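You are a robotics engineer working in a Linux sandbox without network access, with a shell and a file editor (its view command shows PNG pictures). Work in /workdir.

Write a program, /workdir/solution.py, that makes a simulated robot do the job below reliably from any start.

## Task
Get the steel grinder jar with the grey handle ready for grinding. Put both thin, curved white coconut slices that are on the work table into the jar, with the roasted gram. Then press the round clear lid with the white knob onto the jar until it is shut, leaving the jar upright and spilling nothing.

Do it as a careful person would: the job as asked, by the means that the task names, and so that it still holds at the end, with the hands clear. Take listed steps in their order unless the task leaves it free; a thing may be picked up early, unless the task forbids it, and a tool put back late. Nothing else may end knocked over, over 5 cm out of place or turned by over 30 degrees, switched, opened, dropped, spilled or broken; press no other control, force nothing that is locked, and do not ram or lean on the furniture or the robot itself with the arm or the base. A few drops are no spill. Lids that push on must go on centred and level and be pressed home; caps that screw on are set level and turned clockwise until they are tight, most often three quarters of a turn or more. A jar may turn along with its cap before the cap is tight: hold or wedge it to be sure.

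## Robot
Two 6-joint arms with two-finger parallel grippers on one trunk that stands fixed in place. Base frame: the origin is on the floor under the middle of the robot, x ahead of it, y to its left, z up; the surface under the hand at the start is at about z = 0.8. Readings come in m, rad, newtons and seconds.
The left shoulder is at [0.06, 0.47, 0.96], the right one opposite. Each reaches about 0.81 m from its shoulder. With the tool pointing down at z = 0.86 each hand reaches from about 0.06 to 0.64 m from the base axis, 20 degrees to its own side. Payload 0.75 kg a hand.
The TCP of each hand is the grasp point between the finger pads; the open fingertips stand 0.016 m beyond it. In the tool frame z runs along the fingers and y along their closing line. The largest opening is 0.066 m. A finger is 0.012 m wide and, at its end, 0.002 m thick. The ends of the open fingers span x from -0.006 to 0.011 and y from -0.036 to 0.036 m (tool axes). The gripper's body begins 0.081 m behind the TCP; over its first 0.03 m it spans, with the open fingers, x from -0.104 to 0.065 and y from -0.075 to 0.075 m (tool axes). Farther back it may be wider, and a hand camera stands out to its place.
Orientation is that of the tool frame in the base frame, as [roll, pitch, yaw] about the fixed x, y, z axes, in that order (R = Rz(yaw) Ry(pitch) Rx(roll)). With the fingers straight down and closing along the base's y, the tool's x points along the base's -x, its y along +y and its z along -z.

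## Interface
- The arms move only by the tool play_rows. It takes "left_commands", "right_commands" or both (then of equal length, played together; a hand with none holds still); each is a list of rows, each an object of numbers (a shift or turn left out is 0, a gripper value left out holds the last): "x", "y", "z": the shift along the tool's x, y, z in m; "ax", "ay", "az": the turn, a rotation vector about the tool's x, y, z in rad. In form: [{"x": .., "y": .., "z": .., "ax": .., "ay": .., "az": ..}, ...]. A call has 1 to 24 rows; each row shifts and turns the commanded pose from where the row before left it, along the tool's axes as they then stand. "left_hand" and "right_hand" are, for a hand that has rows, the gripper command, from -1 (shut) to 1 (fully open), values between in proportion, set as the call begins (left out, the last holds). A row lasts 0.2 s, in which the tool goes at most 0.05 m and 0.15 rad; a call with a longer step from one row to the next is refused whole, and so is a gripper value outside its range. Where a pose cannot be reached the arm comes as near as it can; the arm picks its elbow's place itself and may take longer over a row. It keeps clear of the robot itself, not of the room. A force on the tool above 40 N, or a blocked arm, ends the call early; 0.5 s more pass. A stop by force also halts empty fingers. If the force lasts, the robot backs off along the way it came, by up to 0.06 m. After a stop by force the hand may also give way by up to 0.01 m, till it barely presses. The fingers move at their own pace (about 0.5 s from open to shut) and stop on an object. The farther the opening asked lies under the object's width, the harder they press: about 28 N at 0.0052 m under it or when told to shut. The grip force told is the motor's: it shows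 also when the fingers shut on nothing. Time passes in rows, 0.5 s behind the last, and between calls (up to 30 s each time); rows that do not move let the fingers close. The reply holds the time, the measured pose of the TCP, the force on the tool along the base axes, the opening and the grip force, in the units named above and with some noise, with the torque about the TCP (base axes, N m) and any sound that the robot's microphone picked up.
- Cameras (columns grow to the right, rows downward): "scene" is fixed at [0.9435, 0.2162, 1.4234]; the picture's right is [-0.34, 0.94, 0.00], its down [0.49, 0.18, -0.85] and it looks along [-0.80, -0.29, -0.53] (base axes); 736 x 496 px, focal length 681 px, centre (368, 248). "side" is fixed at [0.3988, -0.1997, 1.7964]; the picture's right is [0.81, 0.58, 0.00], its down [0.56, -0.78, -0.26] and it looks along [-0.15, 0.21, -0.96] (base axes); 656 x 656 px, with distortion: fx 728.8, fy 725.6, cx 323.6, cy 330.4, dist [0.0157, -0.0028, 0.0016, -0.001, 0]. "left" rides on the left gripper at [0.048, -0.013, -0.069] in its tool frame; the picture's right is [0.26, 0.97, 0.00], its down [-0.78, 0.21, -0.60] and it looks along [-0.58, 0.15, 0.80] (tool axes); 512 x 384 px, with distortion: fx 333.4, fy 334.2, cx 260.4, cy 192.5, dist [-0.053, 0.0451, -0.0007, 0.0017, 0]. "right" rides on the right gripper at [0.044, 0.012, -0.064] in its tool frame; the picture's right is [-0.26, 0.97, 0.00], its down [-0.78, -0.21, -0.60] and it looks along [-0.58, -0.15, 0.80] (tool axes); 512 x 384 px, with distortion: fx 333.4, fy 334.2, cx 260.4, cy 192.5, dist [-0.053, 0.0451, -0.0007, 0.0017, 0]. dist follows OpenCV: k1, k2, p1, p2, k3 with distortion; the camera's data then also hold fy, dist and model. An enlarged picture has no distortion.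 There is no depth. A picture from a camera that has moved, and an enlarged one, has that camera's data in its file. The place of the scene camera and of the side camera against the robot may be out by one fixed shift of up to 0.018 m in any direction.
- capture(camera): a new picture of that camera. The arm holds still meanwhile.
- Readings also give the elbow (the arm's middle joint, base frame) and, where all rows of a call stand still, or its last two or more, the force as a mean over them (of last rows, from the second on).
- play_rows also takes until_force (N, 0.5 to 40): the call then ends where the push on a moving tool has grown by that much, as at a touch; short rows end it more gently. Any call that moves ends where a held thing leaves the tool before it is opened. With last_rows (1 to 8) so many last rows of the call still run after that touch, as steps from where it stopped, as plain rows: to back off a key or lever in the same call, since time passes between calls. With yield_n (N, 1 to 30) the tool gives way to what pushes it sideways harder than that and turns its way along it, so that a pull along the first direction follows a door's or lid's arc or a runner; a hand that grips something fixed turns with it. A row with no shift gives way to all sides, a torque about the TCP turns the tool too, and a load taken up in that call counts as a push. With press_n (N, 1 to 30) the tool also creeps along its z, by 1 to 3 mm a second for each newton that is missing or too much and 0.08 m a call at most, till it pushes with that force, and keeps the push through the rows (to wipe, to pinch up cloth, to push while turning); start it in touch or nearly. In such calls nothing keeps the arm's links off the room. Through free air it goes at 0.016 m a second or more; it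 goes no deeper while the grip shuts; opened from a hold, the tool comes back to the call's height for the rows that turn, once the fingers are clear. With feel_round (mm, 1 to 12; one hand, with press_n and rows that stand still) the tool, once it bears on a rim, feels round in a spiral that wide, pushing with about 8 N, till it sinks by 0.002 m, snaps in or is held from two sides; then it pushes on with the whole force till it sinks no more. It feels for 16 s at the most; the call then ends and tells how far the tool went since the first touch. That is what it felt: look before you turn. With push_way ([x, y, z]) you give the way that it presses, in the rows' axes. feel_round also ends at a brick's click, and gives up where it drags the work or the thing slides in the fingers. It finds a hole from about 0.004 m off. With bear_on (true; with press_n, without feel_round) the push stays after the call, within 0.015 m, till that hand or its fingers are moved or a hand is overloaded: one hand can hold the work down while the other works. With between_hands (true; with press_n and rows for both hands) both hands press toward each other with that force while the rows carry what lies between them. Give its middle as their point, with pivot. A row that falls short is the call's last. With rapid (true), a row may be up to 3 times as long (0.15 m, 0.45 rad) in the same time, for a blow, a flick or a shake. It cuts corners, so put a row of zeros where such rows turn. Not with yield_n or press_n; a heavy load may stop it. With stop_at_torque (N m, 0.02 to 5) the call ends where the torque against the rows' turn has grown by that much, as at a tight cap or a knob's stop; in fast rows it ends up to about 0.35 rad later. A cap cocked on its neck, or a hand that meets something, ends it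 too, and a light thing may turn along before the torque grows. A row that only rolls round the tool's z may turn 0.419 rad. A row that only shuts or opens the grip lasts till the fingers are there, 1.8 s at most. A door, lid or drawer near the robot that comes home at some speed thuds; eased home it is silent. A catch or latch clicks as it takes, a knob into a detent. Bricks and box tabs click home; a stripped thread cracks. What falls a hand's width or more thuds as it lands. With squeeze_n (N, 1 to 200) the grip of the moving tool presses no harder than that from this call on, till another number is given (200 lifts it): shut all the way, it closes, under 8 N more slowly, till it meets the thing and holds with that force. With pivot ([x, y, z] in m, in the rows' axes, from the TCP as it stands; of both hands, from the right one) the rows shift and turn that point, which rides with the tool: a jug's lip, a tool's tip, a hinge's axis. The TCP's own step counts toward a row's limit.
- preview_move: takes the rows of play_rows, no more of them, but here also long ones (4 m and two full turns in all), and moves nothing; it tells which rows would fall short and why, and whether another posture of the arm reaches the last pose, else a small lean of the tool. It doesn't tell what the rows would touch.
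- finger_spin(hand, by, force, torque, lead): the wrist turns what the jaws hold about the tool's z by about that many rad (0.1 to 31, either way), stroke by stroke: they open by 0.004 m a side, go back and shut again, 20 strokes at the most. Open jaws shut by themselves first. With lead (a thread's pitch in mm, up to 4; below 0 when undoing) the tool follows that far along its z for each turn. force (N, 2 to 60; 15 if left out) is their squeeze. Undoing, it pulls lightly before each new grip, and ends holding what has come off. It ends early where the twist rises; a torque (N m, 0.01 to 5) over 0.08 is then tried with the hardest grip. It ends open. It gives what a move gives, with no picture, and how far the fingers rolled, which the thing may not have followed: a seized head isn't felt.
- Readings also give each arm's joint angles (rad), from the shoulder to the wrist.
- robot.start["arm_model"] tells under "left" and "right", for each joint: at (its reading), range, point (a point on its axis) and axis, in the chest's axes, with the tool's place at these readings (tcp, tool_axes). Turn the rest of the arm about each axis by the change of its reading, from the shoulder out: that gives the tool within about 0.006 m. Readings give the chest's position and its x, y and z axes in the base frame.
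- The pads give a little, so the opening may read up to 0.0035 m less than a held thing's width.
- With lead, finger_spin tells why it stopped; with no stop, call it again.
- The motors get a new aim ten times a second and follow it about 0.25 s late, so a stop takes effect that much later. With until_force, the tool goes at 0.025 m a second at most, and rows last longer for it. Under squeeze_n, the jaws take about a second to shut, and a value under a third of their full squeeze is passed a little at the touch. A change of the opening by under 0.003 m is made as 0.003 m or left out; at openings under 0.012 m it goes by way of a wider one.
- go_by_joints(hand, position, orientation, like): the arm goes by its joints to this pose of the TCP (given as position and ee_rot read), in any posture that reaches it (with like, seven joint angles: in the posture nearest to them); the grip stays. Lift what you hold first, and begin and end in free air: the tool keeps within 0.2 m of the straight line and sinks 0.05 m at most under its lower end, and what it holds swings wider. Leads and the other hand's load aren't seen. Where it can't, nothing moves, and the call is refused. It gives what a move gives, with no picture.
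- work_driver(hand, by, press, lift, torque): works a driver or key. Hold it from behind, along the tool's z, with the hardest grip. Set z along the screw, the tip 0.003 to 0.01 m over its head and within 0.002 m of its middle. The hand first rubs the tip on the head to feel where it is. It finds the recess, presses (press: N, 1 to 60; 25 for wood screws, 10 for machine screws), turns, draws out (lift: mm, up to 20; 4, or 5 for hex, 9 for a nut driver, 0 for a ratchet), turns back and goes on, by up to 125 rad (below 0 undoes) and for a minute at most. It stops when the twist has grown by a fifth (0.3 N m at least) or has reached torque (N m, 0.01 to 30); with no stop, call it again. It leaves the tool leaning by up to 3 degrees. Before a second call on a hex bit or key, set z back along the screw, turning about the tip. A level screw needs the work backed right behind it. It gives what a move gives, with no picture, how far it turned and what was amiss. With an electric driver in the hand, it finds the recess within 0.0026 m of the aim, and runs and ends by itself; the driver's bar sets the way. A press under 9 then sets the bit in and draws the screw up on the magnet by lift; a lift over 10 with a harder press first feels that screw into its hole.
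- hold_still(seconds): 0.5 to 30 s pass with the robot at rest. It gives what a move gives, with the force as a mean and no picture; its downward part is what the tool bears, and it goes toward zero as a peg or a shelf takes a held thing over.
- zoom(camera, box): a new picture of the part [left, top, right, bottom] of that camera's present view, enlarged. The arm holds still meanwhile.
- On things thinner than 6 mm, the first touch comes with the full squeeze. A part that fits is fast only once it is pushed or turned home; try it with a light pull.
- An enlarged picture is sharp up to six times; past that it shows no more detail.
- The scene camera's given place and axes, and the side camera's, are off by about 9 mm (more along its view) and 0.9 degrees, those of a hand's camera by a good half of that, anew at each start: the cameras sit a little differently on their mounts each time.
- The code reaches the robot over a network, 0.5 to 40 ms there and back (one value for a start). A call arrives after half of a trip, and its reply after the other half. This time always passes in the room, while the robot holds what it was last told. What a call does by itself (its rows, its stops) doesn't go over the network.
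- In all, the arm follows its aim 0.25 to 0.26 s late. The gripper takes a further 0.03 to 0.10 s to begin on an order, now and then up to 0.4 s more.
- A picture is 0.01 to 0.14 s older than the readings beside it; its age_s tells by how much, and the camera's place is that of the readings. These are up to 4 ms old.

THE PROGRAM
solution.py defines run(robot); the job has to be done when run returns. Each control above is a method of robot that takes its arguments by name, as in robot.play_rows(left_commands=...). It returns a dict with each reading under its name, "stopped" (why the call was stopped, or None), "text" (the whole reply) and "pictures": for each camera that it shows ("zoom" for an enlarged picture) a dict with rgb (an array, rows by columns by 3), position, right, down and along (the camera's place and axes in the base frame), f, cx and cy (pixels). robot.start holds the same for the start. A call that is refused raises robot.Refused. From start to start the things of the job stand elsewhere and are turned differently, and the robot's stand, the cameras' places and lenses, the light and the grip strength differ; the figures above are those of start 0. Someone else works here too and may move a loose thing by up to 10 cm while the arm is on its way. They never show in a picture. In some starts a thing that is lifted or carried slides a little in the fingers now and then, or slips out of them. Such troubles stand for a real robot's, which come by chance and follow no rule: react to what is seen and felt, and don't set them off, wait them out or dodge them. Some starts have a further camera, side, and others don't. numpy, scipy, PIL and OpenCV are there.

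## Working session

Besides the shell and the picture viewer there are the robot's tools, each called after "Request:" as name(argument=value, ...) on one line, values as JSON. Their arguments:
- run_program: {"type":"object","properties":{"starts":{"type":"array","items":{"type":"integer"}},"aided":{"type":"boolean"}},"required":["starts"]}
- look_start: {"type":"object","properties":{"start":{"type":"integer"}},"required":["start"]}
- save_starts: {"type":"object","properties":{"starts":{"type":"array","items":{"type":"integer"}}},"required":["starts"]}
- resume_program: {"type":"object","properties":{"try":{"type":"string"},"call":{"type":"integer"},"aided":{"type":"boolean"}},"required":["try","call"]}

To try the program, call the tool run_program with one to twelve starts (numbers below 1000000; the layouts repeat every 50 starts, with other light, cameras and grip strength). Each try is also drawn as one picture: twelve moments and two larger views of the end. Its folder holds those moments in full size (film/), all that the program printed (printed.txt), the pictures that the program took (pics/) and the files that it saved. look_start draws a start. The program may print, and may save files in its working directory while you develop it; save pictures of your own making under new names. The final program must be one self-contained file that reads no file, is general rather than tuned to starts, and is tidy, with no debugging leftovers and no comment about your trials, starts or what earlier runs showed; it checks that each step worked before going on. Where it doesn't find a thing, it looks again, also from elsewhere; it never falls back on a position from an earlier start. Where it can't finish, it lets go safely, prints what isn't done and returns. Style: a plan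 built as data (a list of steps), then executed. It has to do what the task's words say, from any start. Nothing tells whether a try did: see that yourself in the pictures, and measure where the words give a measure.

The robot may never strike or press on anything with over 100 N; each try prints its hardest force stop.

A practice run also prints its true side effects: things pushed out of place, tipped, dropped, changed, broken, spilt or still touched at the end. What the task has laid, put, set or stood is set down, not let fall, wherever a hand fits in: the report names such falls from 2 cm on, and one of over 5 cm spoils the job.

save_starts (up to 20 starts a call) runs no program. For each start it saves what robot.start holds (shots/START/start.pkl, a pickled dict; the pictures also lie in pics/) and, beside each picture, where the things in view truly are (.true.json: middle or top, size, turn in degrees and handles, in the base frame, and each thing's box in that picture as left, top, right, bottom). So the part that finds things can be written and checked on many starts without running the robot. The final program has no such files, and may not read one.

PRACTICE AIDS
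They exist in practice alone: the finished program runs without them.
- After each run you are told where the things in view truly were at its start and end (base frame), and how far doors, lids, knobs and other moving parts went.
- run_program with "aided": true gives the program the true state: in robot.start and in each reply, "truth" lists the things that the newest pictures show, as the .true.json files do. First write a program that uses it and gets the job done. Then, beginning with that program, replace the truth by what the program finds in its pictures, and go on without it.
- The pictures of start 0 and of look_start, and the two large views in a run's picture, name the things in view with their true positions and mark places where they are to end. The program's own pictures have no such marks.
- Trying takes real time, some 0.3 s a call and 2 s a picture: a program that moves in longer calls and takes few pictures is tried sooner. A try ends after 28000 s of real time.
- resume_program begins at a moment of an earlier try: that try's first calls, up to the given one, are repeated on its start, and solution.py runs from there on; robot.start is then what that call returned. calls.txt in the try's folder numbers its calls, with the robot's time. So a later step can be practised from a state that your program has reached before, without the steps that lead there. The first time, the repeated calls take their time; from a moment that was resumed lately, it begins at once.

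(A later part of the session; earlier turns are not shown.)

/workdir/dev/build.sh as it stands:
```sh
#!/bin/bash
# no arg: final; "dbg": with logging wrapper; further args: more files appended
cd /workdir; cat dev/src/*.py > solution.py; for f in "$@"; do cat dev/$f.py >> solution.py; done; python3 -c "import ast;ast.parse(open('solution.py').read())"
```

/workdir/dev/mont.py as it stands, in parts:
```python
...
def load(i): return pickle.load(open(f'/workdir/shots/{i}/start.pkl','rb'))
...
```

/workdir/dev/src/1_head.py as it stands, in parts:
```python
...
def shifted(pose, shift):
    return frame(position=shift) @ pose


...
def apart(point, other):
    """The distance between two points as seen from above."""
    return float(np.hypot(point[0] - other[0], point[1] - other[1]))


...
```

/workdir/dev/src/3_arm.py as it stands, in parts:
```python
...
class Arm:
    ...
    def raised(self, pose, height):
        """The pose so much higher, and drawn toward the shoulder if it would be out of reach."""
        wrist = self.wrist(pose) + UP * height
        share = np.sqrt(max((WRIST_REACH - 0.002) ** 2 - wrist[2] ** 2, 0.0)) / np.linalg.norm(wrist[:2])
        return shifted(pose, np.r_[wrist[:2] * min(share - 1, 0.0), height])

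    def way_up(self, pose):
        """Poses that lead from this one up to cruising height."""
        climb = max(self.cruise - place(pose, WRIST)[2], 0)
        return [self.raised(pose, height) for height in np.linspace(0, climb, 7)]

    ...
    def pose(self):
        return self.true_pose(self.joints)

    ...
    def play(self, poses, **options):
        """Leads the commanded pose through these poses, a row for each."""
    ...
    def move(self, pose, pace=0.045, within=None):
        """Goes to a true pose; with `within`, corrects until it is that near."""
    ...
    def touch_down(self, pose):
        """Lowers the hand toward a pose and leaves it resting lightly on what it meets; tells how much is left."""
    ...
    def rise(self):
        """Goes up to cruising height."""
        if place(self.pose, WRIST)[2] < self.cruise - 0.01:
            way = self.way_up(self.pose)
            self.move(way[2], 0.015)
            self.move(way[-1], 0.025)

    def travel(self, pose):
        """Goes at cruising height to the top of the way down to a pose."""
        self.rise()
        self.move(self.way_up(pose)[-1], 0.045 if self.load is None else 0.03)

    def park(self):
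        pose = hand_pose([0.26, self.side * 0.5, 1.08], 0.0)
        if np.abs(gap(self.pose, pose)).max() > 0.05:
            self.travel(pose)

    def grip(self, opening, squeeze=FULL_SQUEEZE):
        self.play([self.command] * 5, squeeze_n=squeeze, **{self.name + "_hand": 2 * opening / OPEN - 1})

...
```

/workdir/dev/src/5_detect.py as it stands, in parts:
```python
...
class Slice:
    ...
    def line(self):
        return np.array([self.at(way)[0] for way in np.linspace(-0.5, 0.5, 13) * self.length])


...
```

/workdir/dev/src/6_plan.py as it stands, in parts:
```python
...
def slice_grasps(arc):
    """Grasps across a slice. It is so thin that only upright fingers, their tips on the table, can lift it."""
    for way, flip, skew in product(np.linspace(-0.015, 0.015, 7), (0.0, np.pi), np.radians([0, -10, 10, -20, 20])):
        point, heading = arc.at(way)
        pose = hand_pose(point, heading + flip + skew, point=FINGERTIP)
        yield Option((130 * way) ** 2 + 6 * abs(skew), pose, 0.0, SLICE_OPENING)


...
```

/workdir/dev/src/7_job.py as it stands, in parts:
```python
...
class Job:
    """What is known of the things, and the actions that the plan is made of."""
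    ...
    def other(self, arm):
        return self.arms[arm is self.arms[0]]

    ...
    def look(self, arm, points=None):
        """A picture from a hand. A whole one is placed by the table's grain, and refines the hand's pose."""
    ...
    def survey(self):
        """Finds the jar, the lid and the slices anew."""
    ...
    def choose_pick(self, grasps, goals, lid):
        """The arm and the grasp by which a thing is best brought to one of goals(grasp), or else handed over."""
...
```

Request:
run_program(starts=[27,5,9,14], aided=true)

```text
start 27: the program ran to its end; ended at 748 s after 403 calls; force stops 0; side effects: jar lid is still touched; coconut was dropped, not set down; coconut slice was let fall 4 cm into its place; coconut slice was let fall 6 cm into its place; picture: runs/040_start27/film.png
truly, at the start (base frame, m): coconut slice middle [0.411, -0.23, 0.803], turned 103.0 degrees; grinder jar middle [0.456, -0.031, 0.856], turned 92.0 degrees; coconut slice middle [0.286, -0.255, 0.803], turned 178.0 degrees; lid latch middle [0.458, -0.104, 0.904], slid to 0.0 (shut 0.0, open 0.009); grinder jar lid middle [0.39, 0.15, 0.823], turned -90.0 degrees; jar spindle middle [0.455, -0.008, 0.831], turned to -0.0 degrees (shut 0.0, open 360.0)
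truly, at the end (base frame, m): coconut slice middle [0.398, -0.188, 0.803], turned -126.0 degrees; grinder jar middle [0.456, -0.031, 0.856], turned 92.0 degrees; coconut slice middle [0.34, -0.243, 0.801], turned 29.0 degrees; grinder jar lid middle [0.378, 0.401, 0.958], turned -90.0 degrees; steel bowl middle [0.565, 0.5, 0.828], turned -90.0 degrees; kitchen scale tare button middle [0.517, 0.655, 0.819], slid to -0.0 (shut 0.0, open 0.002); pulse button middle [0.74, 0.431, 0.874], slid to -0.0 (shut 0.0, open 0.004); speed dial middle [0.735, 0.485, 0.868], turned to 0.0 degrees (shut 0.0, open 135.0); dough ball middle [0.549, -0.536, 0.816]; dough ball middle [0.555, -0.46, 0.816]; kitchen scale middle [0.6, 0.715, 0.809], turned -87.0 degrees; small steel plate middle [0.575, -0.5, 0.809], turned -90.0 degrees; jar spindle middle [0.455, -0.008, 0.831], turned to -0.0 degrees (shut 0.0, open 360.0); dough ball middle [0.614, -0.501, 0.817]
truly, parts that move: lid latch slides from 0 (shut) to 9 (open) mm: 0 at the start, 0 to 0 on the way, 0 at the end; jar spindle turns from 0 (shut) to 360 (open) degrees: -0 at the start, -0 to -0 on the way, -0 at the end; kitchen scale tare button slides from 0 (shut) to 2 (open) mm: -0 at the start, -0 to -0 on the way, -0 at the end; pulse button slides from 0 (shut) to 4 (open) mm: -0 at the start, -0 to -0 on the way, -0 at the end; speed dial turns from 0 (shut) to 135 (open) degrees: 0 at the start, 0 to 0 on the way, 0 at the end; drive coupler turns from 0 (shut) to 360 (open) degrees: -0 at the start, -0 to -0 on the way, -0 at the end

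start 5: the program ran to its end; ended at 1104 s after 612 calls; force stops 0; side effects: coconut broken; jar lid is still touched; coconut slice was let fall 5 cm into its place; picture: runs/040_start5/film.png
truly, at the start (base frame, m): coconut slice middle [0.478, -0.08, 0.803], turned 108.0 degrees; grinder jar middle [0.383, 0.1, 0.856], turned 180.0 degrees; coconut slice middle [0.42, -0.163, 0.803], turned -75.0 degrees; lid latch middle [0.456, 0.1, 0.904], slid to 0.0 (shut 0.0, open 0.009); jar spindle middle [0.36, 0.1, 0.831], turned to -0.0 degrees (shut 0.0, open 360.0); grinder jar lid middle [0.44, 0.25, 0.823], turned -90.0 degrees
truly, at the end (base frame, m): coconut slice middle [0.364, -0.281, 0.803], turned 82.0 degrees; grinder jar middle [0.383, 0.1, 0.856], turned 180.0 degrees; coconut slice middle [0.405, -0.294, 0.801], turned -12.0 degrees; grinder jar lid middle [0.369, 0.399, 0.965], turned -89.0 degrees; lid latch middle [0.456, 0.1, 0.904], slid to 0.0 (shut 0.0, open 0.009); jar spindle middle [0.36, 0.1, 0.831], turned to -0.0 degrees (shut 0.0, open 360.0); dough ball middle [0.599, -0.436, 0.816]
truly, parts that move: lid latch slides from 0 (shut) to 9 (open) mm: 0 at the start, 0 to 0 on the way, 0 at the end; jar spindle turns from 0 (shut) to 360 (open) degrees: -0 at the start, -0 to -0 on the way, -0 at the end; pulse button slides from 0 (shut) to 4 (open) mm: -0 at the start, -0 to -0 on the way, -0 at the end

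start 9: the program ran to its end; ended at 1148 s after 633 calls; force stops 0; side effects: jar lid is still touched; coconut was dropped, not set down; coconut slice was let fall 7 cm into its place; picture: runs/040_start9/film.png
truly, at the start (base frame, m): coconut slice middle [0.488, -0.102, 0.803], turned 47.0 degrees; grinder jar middle [0.401, 0.091, 0.856], turned 177.0 degrees; coconut slice middle [0.378, -0.19, 0.803], turned 178.0 degrees; lid latch middle [0.474, 0.086, 0.904], slid to 0.0 (shut 0.0, open 0.009); jar spindle middle [0.378, 0.092, 0.831], turned to -0.0 degrees (shut 0.0, open 360.0); grinder jar lid middle [0.44, 0.25, 0.823], turned -90.0 degrees
truly, at the end (base frame, m): coconut slice middle [0.328, -0.234, 0.803], turned 127.0 degrees; grinder jar middle [0.401, 0.091, 0.856], turned 177.0 degrees; coconut slice middle [0.297, -0.257, 0.803], turned -34.0 degrees; grinder jar lid middle [0.371, 0.406, 0.962], turned -90.0 degrees; lid latch middle [0.474, 0.086, 0.904], slid to 0.0 (shut 0.0, open 0.009); jar spindle middle [0.378, 0.092, 0.831], turned to -0.0 degrees (shut 0.0, open 360.0); steel bowl middle [0.615, 0.6, 0.828], turned -90.0 degrees; kitchen scale tare button middle [0.567, 0.755, 0.819], slid to -0.0 (shut 0.0, open 0.002); dough ball middle [0.599, -0.437, 0.816]
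truly, parts that move: lid latch slides from 0 (shut) to 9 (open) mm: 0 at the start, 0 to 0 on the way, 0 at the end; jar spindle turns from 0 (shut) to 360 (open) degrees: -0 at the start, -0 to -0 on the way, -0 at the end; pulse button slides from 0 (shut) to 4 (open) mm: -0 at the start, -0 to -0 on the way, -0 at the end; kitchen scale tare button slides from 0 (shut) to 2 (open) mm: -0 at the start, -0 to -0 on the way, -0 at the end

start 14: the program ran to its end; ended at 754 s after 380 calls; force stops 0; side effects: jar lid is still touched; picture: runs/040_start14/film.png
truly, at the start (base frame, m): coconut slice middle [0.465, -0.186, 0.803], turned 36.0 degrees; grinder jar middle [0.444, -0.036, 0.856], turned 128.0 degrees; coconut slice middle [0.287, -0.211, 0.803], turned -123.0 degrees; lid latch middle [0.489, -0.094, 0.904], slid to 0.0 (shut 0.0, open 0.009); jar spindle middle [0.43, -0.018, 0.831], turned to -0.0 degrees (shut 0.0, open 360.0); grinder jar lid middle [0.39, 0.2, 0.823], turned -90.0 degrees
truly, at the end (base frame, m): coconut slice middle [0.465, -0.186, 0.803], turned 36.0 degrees; grinder jar middle [0.444, -0.036, 0.856], turned 128.0 degrees; coconut slice middle [0.377, -0.331, 0.803], turned -84.0 degrees; grinder jar lid middle [0.371, 0.399, 0.962], turned -88.0 degrees; steel bowl middle [0.565, 0.55, 0.828], turned -90.0 degrees; dough ball middle [0.549, -0.486, 0.816]; dough ball middle [0.555, -0.41, 0.816]; small steel plate middle [0.575, -0.45, 0.809], turned -90.0 degrees; dough ball middle [0.614, -0.451, 0.817]
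truly, parts that move: lid latch slides from 0 (shut) to 9 (open) mm: 0 at the start, 0 to 0 on the way, 0 at the end; jar spindle turns from 0 (shut) to 360 (open) degrees: -0 at the start, -0 to -0 on the way, -0 at the end; pulse button slides from 0 (shut) to 4 (open) mm: -0 at the start, -0 to -0 on the way, -0 at the end; speed dial turns from 0 (shut) to 135 (open) degrees: 0 at the start, 0 to 0 on the way, 0 at the end
```

```bash
cd /workdir; cat > dev/r17.py <<'E'
import json,glob,sys,numpy as np,itertools
for f in sorted(glob.glob(f'runs/{sys.argv[1]}_*/res.jsonl')):
    print(f.split('/')[1])
    for l in open(f):
        R=json.loads(l)
        ws=' '.join(k+('x%d'%n if (n:=len(list(g)))>1 else '') for k,g in itertools.groupby('%.1f/%.0f'%(w*1e3,2*round(g/2)) for w,g in R['ws']))
        print('  #%d k%s %s sq%s z%s'%(R['n'],R['kind'],R['mode'],R['sq'],R.get('z')),R['stage'],'d%.2f'%R.get('dist',0),ws,
          '' if 'err' not in R else ('LOST',R.get('g'),'fly %.0f'%(1e3*np.hypot(*(np.array(R['at'])-R['lands'])[:2])) if 'at' in R else R['err']))
        if 'in' in R: print('     z',[x and x[2] for x in R['in']],'x',[x and x[0] for x in R['in']][::4])
E
python3 dev/r17.py 040
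```

```text
040_start14
  #40 k4 e2e sq3 z0.88 carry d0.73 42.4/6 42.8/4x5 42.4/4 ('LOST', 0.1, 'fly 18')
  #73 k4 e2e sq3 z0.85 carry d1.97 42.0/6 42.4/4x13 42.4/2 42.4/4 42.0/2 ('LOST', 0.1, 'fly 3')
  #118 k4 e2e sq3 z0.88 carry d0.62 42.4/6 42.4/4x5 ('LOST', 0.0, 'fly 14')
  #152 k4 e2e sq3 z0.88 carry d1.34 41.6/6 42.4/4x11 42.0/4 ('LOST', 0.1, 'fly 75')
  #193 k4 e2e sq14 z0.88 carry d0.26 40.8/14 40.4/12x3 ('LOST', 5.8, 'fly 60')
  #225 k4 e2e sq17 z0.88 ok d1.93 40.0/14 39.6/14x17 
  #340 klid knob sq5 zNone carry d2.46 28.4/6x5 28.0/4x4 27.6/4x2 27.2/4x9 
     z [41.6, 41.5, 41.6, 41.5, 41.6, 40.8, 40.9, 40.8, 40.9, 40.2, 40.3, 40.8, 40.8, 40.6, 40.7, 40.7, None, None, None, None] x [-14.5, -14.5, -14.7, -15.8, None]
040_start27
  #38 k4 across sq3 zNone lift d0.00 18.5/4 ('LOST', 0.2, 'fly 10')
  #65 k4 e2e sq17 z0.85 carry d1.45 40.9/14 40.0/14x2 40.0/16 40.0/14 40.0/16x2 40.0/14x2 40.0/16x2 40.0/14x2 ('LOST', 0.0, 'fly 10')
  #106 k4 e2e sq17 z0.85 carry d0.20 40.0/16 39.8/16x2 ('LOST', 0.0, 'fly 32')
  #135 k4 across sq3 z0.85 carry d0.58 9.2/8 7.6/18x5 ('LOST', 25.3, 'fly 21')
  #170 k4 e2e sq14 z0.88 carry d0.01 40.0/14 40.0/12x2 ('LOST', 12.3, 'fly 21')
  #201 k4 e2e sq14 z0.88 carry d0.21 40.0/12x4 ('LOST', 0.0, 'fly 42')
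  #233 k4 e2e sq17 z0.88 carry d0.70 39.8/14x2 39.8/16 39.8/14x4 ('LOST', 0.0, 'fly 71')
  #269 k5 e2e sq14 z0.85 carry d0.08 48.7/12x2 ('LOST', 0.0, 'fly 47')
  #363 klid knob sq5 zNone carry d2.54 28.8/6x7 28.8/8 28.8/6 28.8/8 28.8/6x10 
     z [43.9, 43.9, 44.0, 44.0, 44.0, 44.0, 44.1, 44.0, 44.1, 44.0, 44.1, 44.0, 44.1, 44.0, 44.1, 44.0, 44.1, 44.1, 44.1, 44.0] x [-12.0, -11.7, -11.5, -11.4, -11.3]
040_start5
  #39 k4 across sq3 z0.88 ok d1.94 8.6/14 8.5/14x5 8.5/12 8.5/14x6 8.5/12 8.5/14x4 
  #88 k4 across sq3 z0.85 carry d0.57 8.5/16 8.5/14 8.3/14 8.5/14 8.3/14x2 ('LOST', 19.8, 'fly 36')
  #123 k4 e2e sq14 zNone shut d0.00 5.6/14 ('LOST', 13.2, 'fly 25')
  #149 k4 e2e sq17 zNone shut d0.00 5.8/14 ('LOST', 14.7, 'fly 28')
  #175 k4 e2e sq14 z0.85 ok d1.93 38.9/12x18 
  #226 k4 e2e sq14 z0.88 carry d0.74 39.2/12x3 39.2/10 39.2/12x3 ('LOST', 0.0, 'fly 43')
  #260 k5 e2e sq3 z0.88 carry d0.11 49.9/6 50.0/6 ('LOST', 0.1, 'fly 55')
  #295 k5 e2e sq17 z0.85 carry d1.24 48.4/16x12 ('LOST', 0.0, 'fly 22')
  #335 k5 e2e sq3 z0.88 carry d0.07 50.4/6 49.9/6 ('LOST', 0.1, 'fly 18')
  #365 k5 e2e sq14 z0.88 carry d0.13 49.0/12 48.6/12x2 ('LOST', 0.0, 'fly 66')
  #396 k5 e2e sq14 z0.88 carry d0.28 48.6/12 48.4/12x3 ('LOST', 0.1, 'fly 44')
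  #427 k5 e2e sq3 z0.88 lift d0.00 50.2/6 50.0/6 ('LOST', 0.0, 'fly 7')
  #457 k5 across sq3 z0.88 ok d1.94 7.4/22 6.7/4x4 6.5/4x13 
  #572 klid knob sq5 zNone carry d2.48 28.3/6 28.1/6 27.9/6x3 27.9/4 27.9/6 27.9/4 27.9/6 27.9/4 27.9/6x2 27.5/4x2 27.4/4 27.5/4 27.4/4 27.5/4 27.4/4 27.5/4 
     z [44.8, 43.9, 43.5, 43.5, 43.4, None, 43.4, 43.4, 43.5, 43.4, 43.4, 43.4, None, None, None, None, None, None, None, None] x [1.5, 1.0, 1.0, None, None]
040_start9
  #39 k4 e2e sq14 z0.85 carry d0.44 41.0/12x3 39.9/12x3 ('LOST', 0.1, 'fly 39')
  #71 k4 e2e sq17 z0.88 carry d0.47 40.7/14 40.3/16x2 40.3/14x2 ('LOST', 0.1, 'fly 51')
  #105 k4 e2e sq17 z0.85 carry d0.67 40.7/16x4 40.7/14x2 40.7/16 ('LOST', 0.0, 'fly 21')
  #139 k4 across sq3 zNone lift d0.00 8.4/12 ('LOST', 12.7, 'fly 11')
  #166 k4 e2e sq3 z0.88 ok d1.94 42.2/6x2 42.2/4x4 42.2/6x2 42.2/4x2 42.2/6x3 42.2/4x2 42.2/6 42.2/4x2 
  #216 k4 e2e sq17 z0.85 carry d1.18 40.7/14x11 ('LOST', 5.8, 'fly 40')
  #253 k4 across sq3 z0.88 carry d0.53 9.1/6 9.1/4 9.1/6 9.1/4 9.1/6x2 ('LOST', 0.0, 'fly 90')
  #288 k5 e2e sq3 z0.85 lift d0.00 50.2/6 50.2/4 ('LOST', 0.0, 'fly 21')
  #318 k5 e2e sq3 z0.88 lift d0.00 50.2/6 50.2/4 ('LOST', 0.1, 'fly 9')
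  #348 k5 across sq3 z0.85 carry d1.83 6.5/8 6.5/4x14 6.1/4 ('LOST', 11.0, 'fly 63')
  #392 k5 e2e sq17 z0.88 carry d0.45 48.3/16 48.3/14x3 48.3/16 ('LOST', 0.0, 'fly 10')
  #425 k5 e2e sq14 z0.88 carry d0.65 49.0/12 48.6/12x6 ('LOST', 0.0, 'fly 7')
  #459 k5 e2e sq17 z0.85 carry d1.13 48.3/16x4 48.3/14x2 48.3/16x4 48.3/14 ('LOST', 0.0, 'fly 29')
  #498 k5 e2e sq17 z0.85 carry d0.25 48.6/14 48.3/16x2 ('LOST', 0.1, 'fly 60')
  #593 klid knob sq5 zNone carry d2.50 28.5/6x2 28.5/8 28.5/6x2 28.5/8 28.5/6x5 28.5/8 28.5/6x2 28.5/8 28.5/6x2 28.5/8 28.5/6x2 
     z [45.7, 45.6, 45.6, 45.6, 45.6, 45.6, 45.6, 45.6, 45.6, 45.6, 45.6, 45.6, 45.6, 45.6, 45.6, 45.6, 45.6, 45.6, 45.6, 45.6] x [2.3, 2.4, 2.4, 2.5, 2.5]
```

```bash
cd /workdir
python3 - <<'E'
import json,glob,re,numpy as np
R=[json.loads(l)|{'s':f.split('/')[1]} for f in glob.glob('runs/035_*/res.jsonl') for l in open(f)]
for k in '45':
    print('kind',k)
    for sq in (5,7,7.9,9):
      for st in (0.022,0.015):
        for c in (0,1):
            x=[r for r in R if r['kind']==k and r['sq']==sq and r['start']==st and (r['c']>0)==c and 'err' not in r and 0.002<r['w']<0.0115]
            if x: print('  sq',sq,'st',st,'c',c,' '.join('%.0f(%.1f)'%(r['g'],r['w']*1e3) for r in sorted(x,key=lambda r:-r['g'])[:9]),'n',len(x),'med',np.median([r['g'] for r in x]))
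E
for r in runs/036_* runs/037_* runs/039_*; do echo -n "$(basename $r | sed s/_start/:/) "; python3 - $r <<'E'
import sys,re,numpy as np
tr={};out=[]
for l in open(sys.argv[1]+'/log.txt'):
    m=re.search(r'truth coconut slice0.0(\d)\d \[(.*?)\] (\S+)',l)
    if m: tr[m.group(1)]=(np.array(m.group(2).split(),float),m.group(3))
    m=re.search(r' [lr] \[(.*?)\] F',l)
    if m: p=np.array(m.group(1).split(),float)/1e3
    if 'touched' in l:
        k=min(tr,key=lambda k:np.linalg.norm(tr[k][0]-p)); t=tr[k][1]; fz=l.split()[-1]
    if 'shut on' in l:
        w,g=l.split()[-2:]
        if float(w)<0.02: out.append('k%s t%s fz%.0f w%.1f g%.0f'%(k,t,float(fz),float(w)*1e3,float(g)))
print(' | '.join(out))
E
done
```

```text
kind 4
  sq 5 st 0.022 c 0 27(7.0) 21(6.8) 20(6.3) 16(7.2) 14(7.7) 14(7.8) 13(7.2) 13(7.0) 12(7.3) n 24 med 10.15
  sq 5 st 0.022 c 1 16(6.3) 15(7.2) 13(8.0) 12(8.6) 12(8.0) 11(8.4) 5(9.0) 4(8.0) n 8 med 11.75
  sq 5 st 0.015 c 0 19(7.0) 17(7.2) 14(7.0) 14(7.8) 12(7.0) 12(8.7) 11(9.2) 8(8.8) 7(6.3) n 22 med 6.7
  sq 5 st 0.015 c 1 16(7.4) 13(8.4) 6(8.8) 6(8.9) 5(7.2) 0(6.1) 0(6.0) n 7 med 6.4
  sq 7 st 0.022 c 0 12(9.0) 12(8.6) 11(8.8) 9(8.0) 9(8.2) 8(7.8) 8(6.8) 8(8.6) 8(7.0) n 21 med 7.8
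  sq 7 st 0.022 c 1 16(8.3) 16(8.4) 16(6.8) 13(7.4) 8(6.8) 8(9.0) 8(8.8) 7(7.3) 6(7.2) n 13 med 7.5
  sq 7 st 0.015 c 0 25(6.1) 21(6.8) 20(6.5) 19(7.2) 16(7.0) 16(8.5) 16(7.7) 15(7.0) 15(7.0) n 23 med 13.2
  sq 7 st 0.015 c 1 16(7.0) 15(7.3) 14(8.4) 14(8.1) 12(8.6) 10(7.3) 10(7.5) 9(8.6) 7(8.8) n 11 med 10.3
  sq 7.9 st 0.022 c 0 19(6.8) 14(8.1) 14(7.7) 13(7.4) 13(8.6) 10(7.4) 10(8.8) 9(4.8) 6(7.5) n 10 med 11.3
  sq 7.9 st 0.022 c 1 21(6.8) 12(7.9) 12(8.8) 10(6.9) 9(9.0) 9(7.2) 8(7.8) 8(7.7) 6(8.4) n 10 med 9.2
  sq 7.9 st 0.015 c 0 20(7.0) 19(6.5) 19(6.8) 18(7.0) 17(8.3) 16(7.0) 16(8.5) 15(6.7) 15(8.5) n 28 med 14.2
  sq 7.9 st 0.015 c 1 19(6.7) 18(7.0) 18(6.8) 14(7.7) 14(7.4) 9(8.4) 6(6.6) 0(7.0) n 8 med 14.350000000000001
  sq 9 st 0.022 c 0 19(6.3) 14(8.1) 14(8.5) 12(6.8) 12(4.8) 12(5.1) 12(8.0) 11(4.8) 10(7.6) n 14 med 11.25
  sq 9 st 0.022 c 1 18(7.0) 16(7.5) 14(8.5) 12(8.4) 11(9.0) 9(7.5) 8(9.0) 0(5.9) n 8 med 11.55
  sq 9 st 0.015 c 0 24(6.7) 20(7.6) 19(6.7) 19(6.6) 19(7.0) 19(7.4) 18(6.5) 17(8.3) 16(8.4) n 27 med 14.2
  sq 9 st 0.015 c 1 23(6.5) 22(6.5) 20(7.2) 17(6.8) 13(7.2) 10(8.8) 6(7.2) 4(6.3) 2(5.7) n 10 med 11.35
kind 5
  sq 5 st 0.022 c 0 19(7.0) 17(6.7) 13(8.4) 11(8.0) 9(6.4) 8(8.0) 8(6.5) 8(6.1) 7(5.9) n 19 med 6.8
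  sq 5 st 0.022 c 1 19(6.6) 16(7.3) 15(6.4) 11(6.1) 11(7.0) 7(6.3) 4(6.4) 0(4.2) 0(4.1) n 10 med 8.8
  sq 5 st 0.015 c 0 29(6.5) 20(6.5) 19(6.7) 17(6.4) 16(7.0) 16(6.3) 15(7.6) 15(6.4) 15(8.0) n 23 med 7.4
  sq 5 st 0.015 c 1 23(6.1) 17(6.8) 13(6.3) 7(6.1) 7(6.3) 7(5.4) 0(4.1) n 7 med 7.3
  sq 7 st 0.022 c 0 32(6.0) 22(6.5) 15(6.8) 11(6.1) 11(6.7) 10(8.0) 10(2.7) 9(5.6) 9(6.1) n 20 med 8.5
  sq 7 st 0.022 c 1 17(6.0) 10(5.7) 9(5.9) 7(6.5) 5(6.4) 0(4.8) n 6 med 7.9
  sq 7 st 0.015 c 0 22(6.5) 15(7.7) 15(6.6) 15(7.3) 15(6.1) 14(7.0) 10(5.9) 9(6.3) 9(5.9) n 19 med 8.6
  sq 7 st 0.015 c 1 20(7.0) 16(8.4) 15(7.0) 12(6.0) 11(6.0) 10(5.7) 8(6.5) 8(8.4) 8(4.8) n 14 med 8.4
  sq 7.9 st 0.022 c 0 16(7.0) 15(6.7) 12(8.0) 12(7.5) 9(6.3) 9(5.8) 9(7.6) 9(5.4) 9(6.8) n 24 med 8.5
  sq 7.9 st 0.022 c 1 19(6.4) 17(6.6) 14(7.7) 11(6.5) 9(6.3) 9(5.8) 9(7.2) 8(6.0) 7(6.8) n 13 med 8.6
  sq 7.9 st 0.015 c 0 23(6.8) 17(5.9) 16(6.3) 15(6.1) 14(6.1) 14(6.1) 13(6.6) 13(6.3) 12(6.8) n 22 med 9.8
  sq 7.9 st 0.015 c 1 19(6.8) 14(7.7) 14(7.0) 12(6.4) 8(7.8) 8(6.2) 8(6.1) 7(6.0) 5(11.2) n 9 med 8.4
  sq 9 st 0.022 c 0 24(6.7) 19(6.4) 19(6.3) 18(6.1) 17(6.3) 14(6.8) 14(6.8) 13(8.0) 12(5.7) n 28 med 10.45
  sq 9 st 0.022 c 1 22(6.7) 13(6.3) 12(7.6) 12(8.0) 12(8.0) 10(6.1) 10(7.2) 10(8.4) 9(6.8) n 14 med 10.15
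  sq 9 st 0.015 c 0 18(7.0) 16(8.0) 16(7.7) 14(8.0) 14(8.0) 13(6.1) 12(6.1) 11(6.3) 11(6.8) n 18 med 11.25
  sq 9 st 0.015 c 1 24(6.1) 21(6.8) 18(6.6) 17(7.5) 16(6.3) 16(7.7) 15(6.8) 14(6.0) 14(6.1) n 21 med 11.5
036:10 k4 t8 fz3 w8.7 g9 | k5 t34 fz4 w8.4 g7
036:12 k4 t8 fz6 w8.9 g13 | k5 t34 fz5 w7.6 g7
036:16 k4 t8 fz5 w9.2 g9 | k5 t34 fz5 w5.9 g6 | k5 t15 fz4 w6.2 g7
036:19 k4 t8 fz8 w8.7 g14 | k5 t34 fz4 w7.3 g5
036:20 k4 t8 fz9 w9.6 g6 | k5 t34 fz3 w6.3 g27
036:21 k4 t8 fz4 w8.5 g14 | k5 t34 fz4 w7.5 g11
036:24 k4 t8 fz5 w8.2 g8 | k4 t8 fz5 w9.0 g9 | k5 t34 fz4 w6.2 g19
036:9 k4 t8 fz8 w8.7 g15 | k5 t34 fz5 w6.5 g20
037:14 k4 t8 fz7 w8.8 g10 | k4 t172 fz8 w8.8 g11 | k5 t34 fz4 w8.4 g12 | k5 t15 fz6 w6.0 g8
037:15 k4 t8 fz4 w9.4 g5 | k5 t34 fz4 w7.4 g19
037:17 k5 t34 fz3 w5.4 g9 | k4 t8 fz4 w9.0 g11 | k5 t15 fz4 w7.0 g5 | k5 t15 fz4 w7.0 g7 | k5 t15 fz5 w6.4 g7
037:2 k5 t34 fz4 w6.0 g12 | k4 t8 fz6 w6.3 g26
037:22 k4 t8 fz4 w9.1 g10 | k4 t8 fz4 w9.5 g8 | k5 t34 fz5 w7.3 g15
037:23 k4 t8 fz9 w8.9 g13 | k5 t34 fz3 w6.0 g21
037:25 k5 t34 fz6 w9.9 g7 | k4 t8 fz6 w5.8 g7 | k4 t3 fz3 w6.1 g8 | k4 t175 fz5 w7.4 g12 | k5 t15 fz3 w7.4 g7 | k5 t34 fz6 w6.1 g8 | k5 t15 fz5 w6.1 g8
037:27 k4 t8 fz3 w8.1 g12 | k5 t34 fz5 w6.2 g20
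037:29 k5 t34 fz4 w6.4 g12 | k4 t8 fz9 w8.3 g16
037:5 k4 t8 fz4 w9.0 g7 | k4 t172 fz3 w8.5 g16 | k5 t34 fz3 w7.0 g8 | k5 t154 fz5 w5.8 g9
039:14 k4 t172 fz8 w8.4 g13 | k5 t34 fz5 w7.2 g9
039:27 k4 t8 fz5 w8.7 g13
039:5 k5 t154 fz5 w6.7 g7 | k4 t8 fz5 w8.8 g9
039:9 k4 t8 fz4 w8.7 g8 | k5 t15 fz5 w5.3 g9
```

```bash
cd /workdir; ls runs/037_start2 runs/035_start8; python3 - <<'E'
import pickle,json
D=pickle.load(open('runs/037_start2/replies.pkl','rb'))
seen=set()
for i,r in enumerate(D):
    for t in r.get('truth') or []:
        if 'coco' in t['name']:
            k=tuple(t.keys())
            if k not in seen: seen.add(k); print(i,t)
    for l in r['text'].split('\n'):
        if 'heard' in l: print(i,l)
E
grep -h "heard" runs/03[3-9]*/log.txt runs/040*/log.txt | sed 's/.*heard/heard/' | cut -c1-50 | sort | uniq -c
```

```text
runs/035_start8:
calls.txt
film
film.png
log.txt
pics
printed.txt
res.jsonl
solution.py
views.pkl

runs/037_start2:
calls.txt
film
film.png
log.txt
pics
printed.txt
replies.pkl
solution.py
views.pkl
0 {'name': 'coconut slice', 'centre': [0.428, -0.155, 0.803], 'size': [0.052, 0.018, 0.01], 'yaw': -58.0, 'tilt': 34, 'foot_top_z': [0.793, 0.812]}
282 heard: snap
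     17 heard: snap']
     44 heard: thud']
      5 heard: thud, thud']
```

```bash
cd /workdir; cat dev/e13.py | head -60; python3 - <<'E'
import json,glob
R=[json.loads(l) for f in glob.glob('runs/034_*/res.jsonl') for l in open(f)]
print(len(R))
for r in R[:400:12]: print({k:(round(v,4) if isinstance(v,float) else v) for k,v in r.items() if k in('kind','ws','cs','mode','stage','steps')})
E
```

```text
import random, json
def _tr(name):
    return [v for k,v in _ST['last'].items() if k.startswith(name)][0]
_OUT=open('res.jsonl','w')
def _close(arm,aim,R):
    c=0.0085
    for k in range(6):
        arm.grip(c); R['ws'].append((c,arm.opening,arm.squeeze))
        if abs(arm.squeeze-aim)<2: return
        c+=max(arm.squeeze-aim,-8)/5400
        if c<0.003: break
        arm.grip(0.016)
    raise Trouble('width')
def _exp(robot):
    job=Job(robot); rnd=random.Random(int(robot.start['left_position'][0]*1e6)+1); cyc=0
    while _ST['t']<1150:
        cyc+=1
        try: job.free_hands(); job.survey()
        except Trouble as e: print('survey',e); continue
        if len(job.slices)<2: print('cycle',cyc,'found',len(job.slices),[(k[-5:],v[0].tolist(),v[1]) for k,v in _ST['last'].items() if k.startswith('coco')])
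        if not job.slices: break
        rnd.shuffle(job.slices)
        for arc in job.slices:
          name='coconut slice0.05' if arc.radius>0.027 else 'coconut slice0.04'
          arm,g=job.choose_pick(list(slice_grasps(arc)),lambda g:(),job.lid)
          if arm is None: continue
          job.other(arm).park(); arm.rise(); arm.grip(g.opening); arm.travel(g.pose); way=arm.way_up(g.pose)
          arm.move(way[3],0.02); arm.move(arm.raised(g.pose,0.028),0.02); job.look(arm)
          for rep in range(7):
            if _ST['t']>1250: break
            aim=rnd.choice([5,9,13]); follow=rnd.choice([0,1])
            R=dict(n=_ST['n'],kind=name[-1],aim=aim,follow=follow,stage='shut',ws=[],rep=rep,dist=0)
            def go(P,pace):
                a=arm.pose[:3,3].copy()
                try: arm.move(P,pace)
                finally: R['dist']+=np.linalg.norm(a-arm.pose[:3,3])
                if arm.squeeze<1.5 or arm.opening<EMPTY: raise Trouble('empty')
            try:
                R['left']=arm.lower(shifted(g.pose,-UP*0.002)); z=arm.pose[2,3]; arm.ease(); R['eased']=arm.pose[2,3]-z
                _close(arm,aim,R)
                if follow: arm.grip(0.0,3); R['ws'].append((0,arm.opening,arm.squeeze))
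                R['up']=arm.pose[2,3]-z; R['stage']='lift'; P=arm.pose.copy()
                go(arm.raised(P,0.014),0.012)
                R['lifted']=(arm.opening,arm.squeeze,_tr(name)[1]); R['stage']='rise'
                top=arm.raised(P,0.125); go(top,0.025); R['stage']='carry'
                Q=hand_pose([0.38,arm.side*0.36,top[2,3]],0); Q[:3,:3]=turn(UP*0.5*np.sign(arm.twist(top)))@top[:3,:3]
                if arm.joints_for(Q) is None: Q[:3,:3]=top[:3,:3]
                if arm.joints_for(Q) is not None: go(Q,0.03); go(top,0.03)
                R['stage']='down'; go(arm.raised(P,0.02),0.02)
                R['end']=(arm.opening,arm.squeeze,_tr(name)[1]); R['stage']='set'
                arm.move(shifted(P,UP*0.005),0.012,within=0.002); arm.lower(shifted(P,UP*0.001)); arm.grip(g.opening); arm.move(arm.raised(g.pose,0.015),0.012); R['stage']='ok'
            except Trouble as e:
                R['err']=str(e)[-90:-40]; R['z']=arm.pose[2,3]; R['at']=arm.pose[:2,3].tolist(); R['lands']=_tr(name)[0].tolist(); job.let_go(arm)
            print(json.dumps(R),file=_OUT,flush=True)
            if R['stage']!='ok' or R['end'][0]<0.0045: break
          arm.rise()
_run=_exp
_KEEP=False
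119
{'kind': '5', 'stage': 'shut', 'ws': []}
{'kind': '4', 'stage': 'shut', 'ws': [[0.0085, 0.009, 1.0]]}
{'kind': '4', 'stage': 'shut', 'ws': [[0.0085, 0.0099, 4.3], [0.00762962962962963, 0.0095, 6.8], [0.007222222222222223, 0.0084, 19.4], [0.009148148148148148, 0.0099, 2.7], [0.007981481481481482, 0.0091, 5.8], [0.007388888888888889, 0.0084, 18.2]]}
{'kind': '4', 'stage': 'shut', 'ws': [[0.0085, 0.0093, 1.6], [0.00712962962962963, 0.0087, 5.2], [0.006425925925925926, 0.0075, 14.8], [0.007500000000000001, 0.0084, 2.2], [0.006240740740740741, 0.007, 15.9]]}
{'kind': '5', 'stage': 'shut', 'ws': []}
{'kind': '4', 'stage': 'down', 'ws': [[0.0085, 0.0088, 12.9], [0, 0.0088, 13.0]]}
{'kind': '4', 'stage': 'ok', 'ws': [[0.0085, 0.0089, 0.0], [0.007018518518518519, 0.0074, 3.4], [0.005537037037037038, 0.0067, 6.3], [0.004296296296296297, 0.0063, 10.1], [0.00375925925925926, 0.0059, 9.5], [0.003111111111111112, 0.0056, 14.2], [0, 0.0067, 5.3]]}
{'kind': '5', 'stage': 'shut', 'ws': [[0.0085, 0.0084, 0.0], [0.007018518518518519, 0.007, 0.4], [0.005537037037037038, 0.0052, 20.2], [0.006870370370370371, 0.007, 1.2], [0.00538888888888889, 0.0054, 19.4], [0.006574074074074075, 0.007, 0.7]]}
{'kind': '4', 'stage': 'ok', 'ws': [[0.0085, 0.0097, 6.8], [0, 0.0081, 22.0]]}
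{'kind': '4', 'stage': 'shut', 'ws': [[0.0085, 0.0095, 5.8], [0.0071666666666666675, 0.0085, 16.7]]}
```

```bash
cd /workdir; python3 - <<'E'
import json,glob,numpy as np,cv2
im=np.full((700,1400,3),255,'u1')
cols=[(255,0,0),(0,160,0),(0,0,255),(200,120,0),(160,0,160),(0,160,160),(0,0,0),(120,120,120)]*3
for i,f in enumerate(sorted(glob.glob('runs/034_*/res.jsonl'))):
    for l in open(f):
        r=json.loads(l)
        for j,(c,w,g) in enumerate(r['ws']):
            if c>0:
                cv2.circle(im,(int(150+(w-c)*1e3*100),int(680-g*20)),4 if j==0 else 2,cols[i],-1)
                cv2.circle(im,(int(750+(c-0.003)*1e3*100),int(680-g*20)),4 if j==0 else 2,cols[i],-1)
for k in range(0,35,5): cv2.line(im,(0,680-k*20),(1400,680-k*20),(220,220,220)); cv2.putText(im,str(k),(0,678-k*20),0,0.5,(0,0,0))
for k in range(-1,6): cv2.line(im,(150+k*100,0),(150+k*100,700),(220,220,220)); cv2.putText(im,str(k),(150+k*100,695),0,0.5,(0,0,0))
for k in range(3,10): cv2.putText(im,'c%d'%k,(750+(k-3)*100,695),0,0.5,(0,0,0))
cv2.imwrite('/tmp/v1.png',im)
E
```

```text
(no output)
```

View /tmp/v1.png

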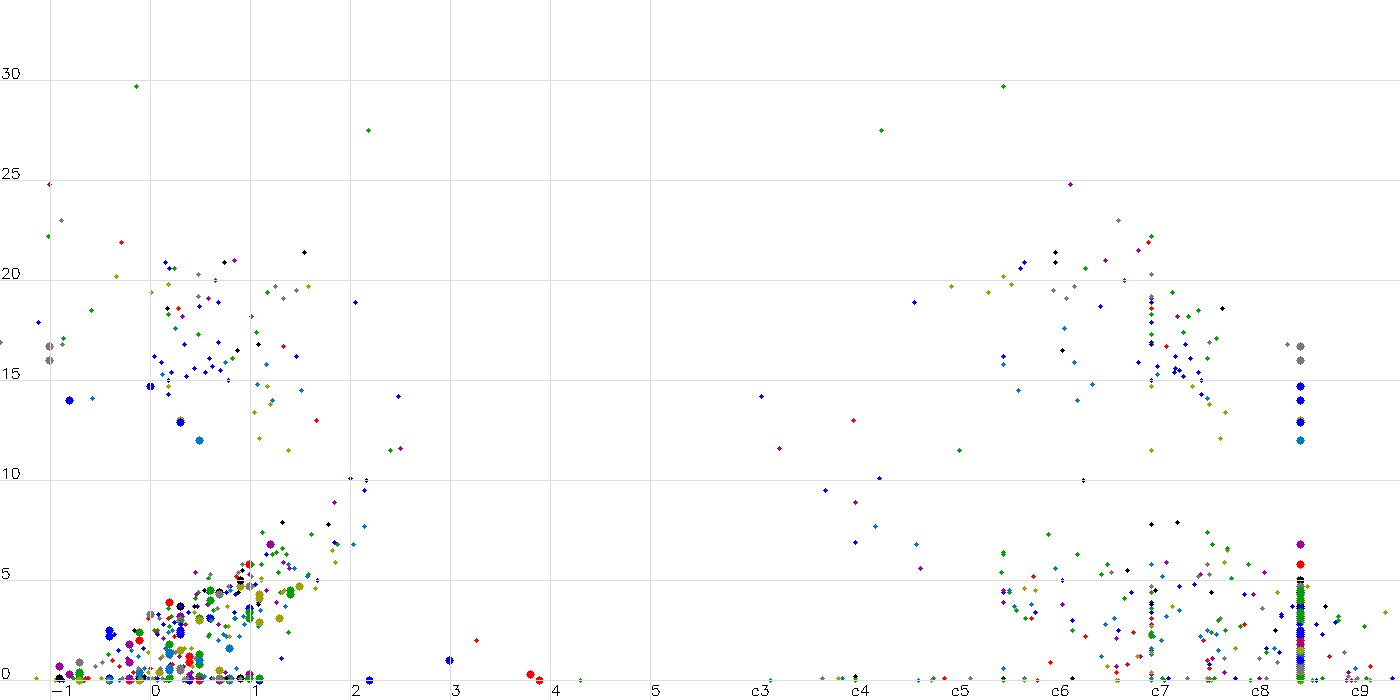

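```bash
cd /workdir; cat > dev/e18.py <<'E'

import random, json
def _tr(name):
    return [v for k,v in _ST['last'].items() if k.startswith(name)][0]
_OUT=open('res.jsonl','w')
def _exp(robot):
    job=Job(robot); rnd=random.Random(int(robot.start['left_position'][0]*1e6)+2)
    job.survey()
    for i,arc in enumerate(job.slices):
        name='coconut slice0.05' if arc.radius>0.027 else 'coconut slice0.04'
        arm,g=job.choose_pick([replace(g,opening=0.044) for g in slice_grasps(arc)],lambda g:(),job.lid)
        if arm is None: continue
        job.other(arm).park(); arm.rise(); arm.grip(g.opening); arm.travel(g.pose); way=arm.way_up(g.pose)
        arm.move(way[3],0.02); arm.move(arm.raised(g.pose,0.028),0.02); job.look(arm)
        t0=_ST['t']; c0=_tr(name)[0]
        while _ST['t']<t0+330:
            P=shifted(g.pose,np.r_[(_tr(name)[0]-c0)[:2],-0.002])
            try: left=arm.touch_down(P)
            except Trouble as e: print('lower',str(e)[:80]); arm.move(arm.raised(g.pose,0.012),0.012); continue
            z=P[2,3]+left
            for rep in range(3):
                sq,start=rnd.choice(_CASES)
                R=dict(n=_ST['n'],kind=name[-1],sq=sq,start=start,rep=rep,left=left)
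                try:
                    arm.grip(start); R['fz']=arm.force[2]; R['w0']=arm.opening; R['z0']=arm.pose[2,3]-z; t=_ST['t']
                    arm.grip(0.0,sq); R['dt']=_ST['t']-t; R['w1'],R['g1']=arm.opening,arm.squeeze
                    if arm.opening>0.012: arm.play([arm.command]*5)
                except Trouble as e: R['err']='force' if 'limit' in str(e) else 'left'
                R.update(w=arm.opening,g=arm.squeeze,z1=arm.pose[2,3]-z,tilt=_tr(name)[1])
                print(json.dumps(R),file=_OUT,flush=True)
                if 'err' in R: break
            try: arm.grip(0.03)
            except Trouble: pass
            arm.move(arm.raised(g.pose,0.012),0.012)
            if apart(_tr(name)[0],c0)>0.012: break
        arm.rise()
_CASES=[(7.5,0.028),(7.5,0.035),(7.5,0.044),(10,0.035),(10,0.044),(5,0.035)]
_run=_exp
_KEEP=False
E
dev/build.sh dbg e18
```

```text
(no output)
```

Request:
run_program(starts=[27,9,20,23], aided=true)

```text
start 27: the program ran to its end; ended at 608 s after 287 calls; force stops 0; side effects: none; picture: runs/041_start27/film.png
truly, at the start (base frame, m): coconut slice middle [0.411, -0.23, 0.803], turned 103.0 degrees; grinder jar middle [0.456, -0.031, 0.856], turned 92.0 degrees; coconut slice middle [0.286, -0.255, 0.803], turned 178.0 degrees; lid latch middle [0.458, -0.104, 0.904], slid to 0.0 (shut 0.0, open 0.009); grinder jar lid middle [0.39, 0.15, 0.823], turned -90.0 degrees; jar spindle middle [0.455, -0.008, 0.831], turned to -0.0 degrees (shut 0.0, open 360.0)
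truly, at the end (base frame, m): coconut slice middle [0.425, -0.226, 0.803], turned 103.0 degrees; grinder jar middle [0.456, -0.031, 0.856], turned 92.0 degrees; coconut slice middle [0.29, -0.25, 0.803], turned 160.0 degrees; lid latch middle [0.458, -0.104, 0.904], slid to 0.0 (shut 0.0, open 0.009); tablespoon middle [0.621, -0.195, 0.809], turned -101.0 degrees; jar spindle middle [0.455, -0.008, 0.831], turned to -0.0 degrees (shut 0.0, open 360.0); dough ball middle [0.555, -0.46, 0.816]; measuring cup middle [0.7, -0.37, 0.817], turned -98.0 degrees; small steel plate middle [0.575, -0.5, 0.809], turned -90.0 degrees; dough ball middle [0.549, -0.536, 0.816]; dough ball middle [0.614, -0.501, 0.817]; kitchen scale tare button middle [0.517, 0.655, 0.819], slid to -0.0 (shut 0.0, open 0.002); steel bowl middle [0.565, 0.5, 0.828], turned -90.0 degrees; grinder jar lid middle [0.39, 0.15, 0.823], turned -90.0 degrees
truly, parts that move: lid latch slides from 0 (shut) to 9 (open) mm: 0 at the start, 0 to 0 on the way, 0 at the end; jar spindle turns from 0 (shut) to 360 (open) degrees: -0 at the start, -0 to -0 on the way, -0 at the end; kitchen scale tare button slides from 0 (shut) to 2 (open) mm: -0 at the start, -0 to -0 on the way, -0 at the end; pulse button slides from 0 (shut) to 4 (open) mm: -0 at the start, -0 to -0 on the way, -0 at the end; speed dial turns from 0 (shut) to 135 (open) degrees: 0 at the start, 0 to 0 on the way, 0 at the end; drive coupler turns from 0 (shut) to 360 (open) degrees: -0 at the start, -0 to -0 on the way, -0 at the end

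start 9: the program ran to its end; ended at 648 s after 351 calls; force stops 1, the hardest at 40 N; side effects: coconut broken; picture: runs/041_start9/film.png
truly, at the start (base frame, m): coconut slice middle [0.488, -0.102, 0.803], turned 47.0 degrees; grinder jar middle [0.401, 0.091, 0.856], turned 177.0 degrees; coconut slice middle [0.378, -0.19, 0.803], turned 178.0 degrees; lid latch middle [0.474, 0.086, 0.904], slid to 0.0 (shut 0.0, open 0.009); jar spindle middle [0.378, 0.092, 0.831], turned to -0.0 degrees (shut 0.0, open 360.0); grinder jar lid middle [0.44, 0.25, 0.823], turned -90.0 degrees
truly, at the end (base frame, m): coconut slice middle [0.5, -0.11, 0.803], turned 40.0 degrees; grinder jar middle [0.401, 0.091, 0.856], turned 177.0 degrees; coconut slice middle [0.383, -0.179, 0.802], turned 158.0 degrees; lid latch middle [0.474, 0.086, 0.904], slid to 0.0 (shut 0.0, open 0.009); tablespoon middle [0.671, -0.095, 0.809], turned -101.0 degrees; jar spindle middle [0.378, 0.092, 0.831], turned to -0.0 degrees (shut 0.0, open 360.0); small steel plate middle [0.625, -0.4, 0.809], turned -90.0 degrees; grinder jar lid middle [0.44, 0.25, 0.823], turned -90.0 degrees
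truly, parts that move: lid latch slides from 0 (shut) to 9 (open) mm: 0 at the start, 0 to 0 on the way, 0 at the end; jar spindle turns from 0 (shut) to 360 (open) degrees: -0 at the start, -0 to -0 on the way, -0 at the end

start 20: the program ran to its end; ended at 650 s after 331 calls; force stops 0; side effects: coconut broken; picture: runs/041_start20/film.png
truly, at the start (base frame, m): coconut slice middle [0.54, -0.151, 0.803], turned -55.0 degrees; grinder jar middle [0.415, 0.029, 0.856], turned -175.0 degrees; coconut slice middle [0.275, -0.214, 0.803], turned 119.0 degrees; lid latch middle [0.488, 0.035, 0.904], slid to 0.0 (shut 0.0, open 0.009); jar spindle middle [0.392, 0.027, 0.831], turned to -0.0 degrees (shut 0.0, open 360.0); grinder jar lid middle [0.39, 0.2, 0.823], turned -90.0 degrees
truly, at the end (base frame, m): coconut slice middle [0.531, -0.143, 0.803], turned -53.0 degrees; grinder jar middle [0.415, 0.029, 0.856], turned -175.0 degrees; coconut slice middle [0.29, -0.21, 0.802], turned 150.0 degrees; tablespoon middle [0.621, -0.145, 0.809], turned -101.0 degrees; lid latch middle [0.488, 0.035, 0.904], slid to 0.0 (shut 0.0, open 0.009); jar spindle middle [0.392, 0.027, 0.831], turned to -0.0 degrees (shut 0.0, open 360.0); measuring cup middle [0.7, -0.32, 0.817], turned -98.0 degrees; dough ball middle [0.555, -0.41, 0.816]; small steel plate middle [0.575, -0.45, 0.809], turned -90.0 degrees; steel bowl middle [0.565, 0.55, 0.828], turned -90.0 degrees; kitchen scale tare button middle [0.517, 0.706, 0.819], slid to -0.0 (shut 0.0, open 0.002); grinder jar lid middle [0.39, 0.2, 0.823], turned -90.0 degrees; chana dal bowl middle [0.9, -0.05, 0.813], turned -90.0 degrees
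truly, parts that move: lid latch slides from 0 (shut) to 9 (open) mm: 0 at the start, 0 to 0 on the way, 0 at the end; jar spindle turns from 0 (shut) to 360 (open) degrees: -0 at the start, -0 to -0 on the way, -0 at the end; kitchen scale tare button slides from 0 (shut) to 2 (open) mm: -0 at the start, -0 to -0 on the way, -0 at the end

start 23: the program ran to its end; ended at 468 s after 243 calls; force stops 1, the hardest at 40 N; side effects: none; picture: runs/041_start23/film.png
truly, at the start (base frame, m): coconut slice middle [0.416, 0.072, 0.803], turned 41.0 degrees; grinder jar middle [0.269, 0.069, 0.856], turned 77.0 degrees; coconut slice middle [0.403, 0.008, 0.803], turned 176.0 degrees; lid latch middle [0.252, -0.002, 0.904], slid to 0.0 (shut 0.0, open 0.009); grinder jar lid middle [0.39, 0.25, 0.823], turned -90.0 degrees; jar spindle middle [0.274, 0.091, 0.831], turned to -0.0 degrees (shut 0.0, open 360.0); tablespoon middle [0.621, -0.095, 0.809], turned -101.0 degrees
truly, at the end (base frame, m): coconut slice middle [0.419, 0.057, 0.803], turned 23.0 degrees; grinder jar middle [0.269, 0.069, 0.856], turned 77.0 degrees; coconut slice middle [0.402, -0.004, 0.803], turned 164.0 degrees; lid latch middle [0.252, -0.002, 0.904], slid to 0.0 (shut 0.0, open 0.009); jar spindle middle [0.274, 0.091, 0.831], turned to -0.0 degrees (shut 0.0, open 360.0); grinder jar lid middle [0.39, 0.25, 0.823], turned -90.0 degrees; tablespoon middle [0.621, -0.095, 0.809], turned -101.0 degrees; dough ball middle [0.549, -0.436, 0.816]; dough ball middle [0.555, -0.36, 0.816]; small steel plate middle [0.575, -0.4, 0.809], turned -90.0 degrees
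truly, parts that move: lid latch slides from 0 (shut) to 9 (open) mm: 0 at the start, 0 to 0 on the way, 0 at the end; jar spindle turns from 0 (shut) to 360 (open) degrees: -0 at the start, -0 to -0 on the way, -0 at the end
lower the left arm was stopped in row 2 (left hand): the force on the tool passed its
```

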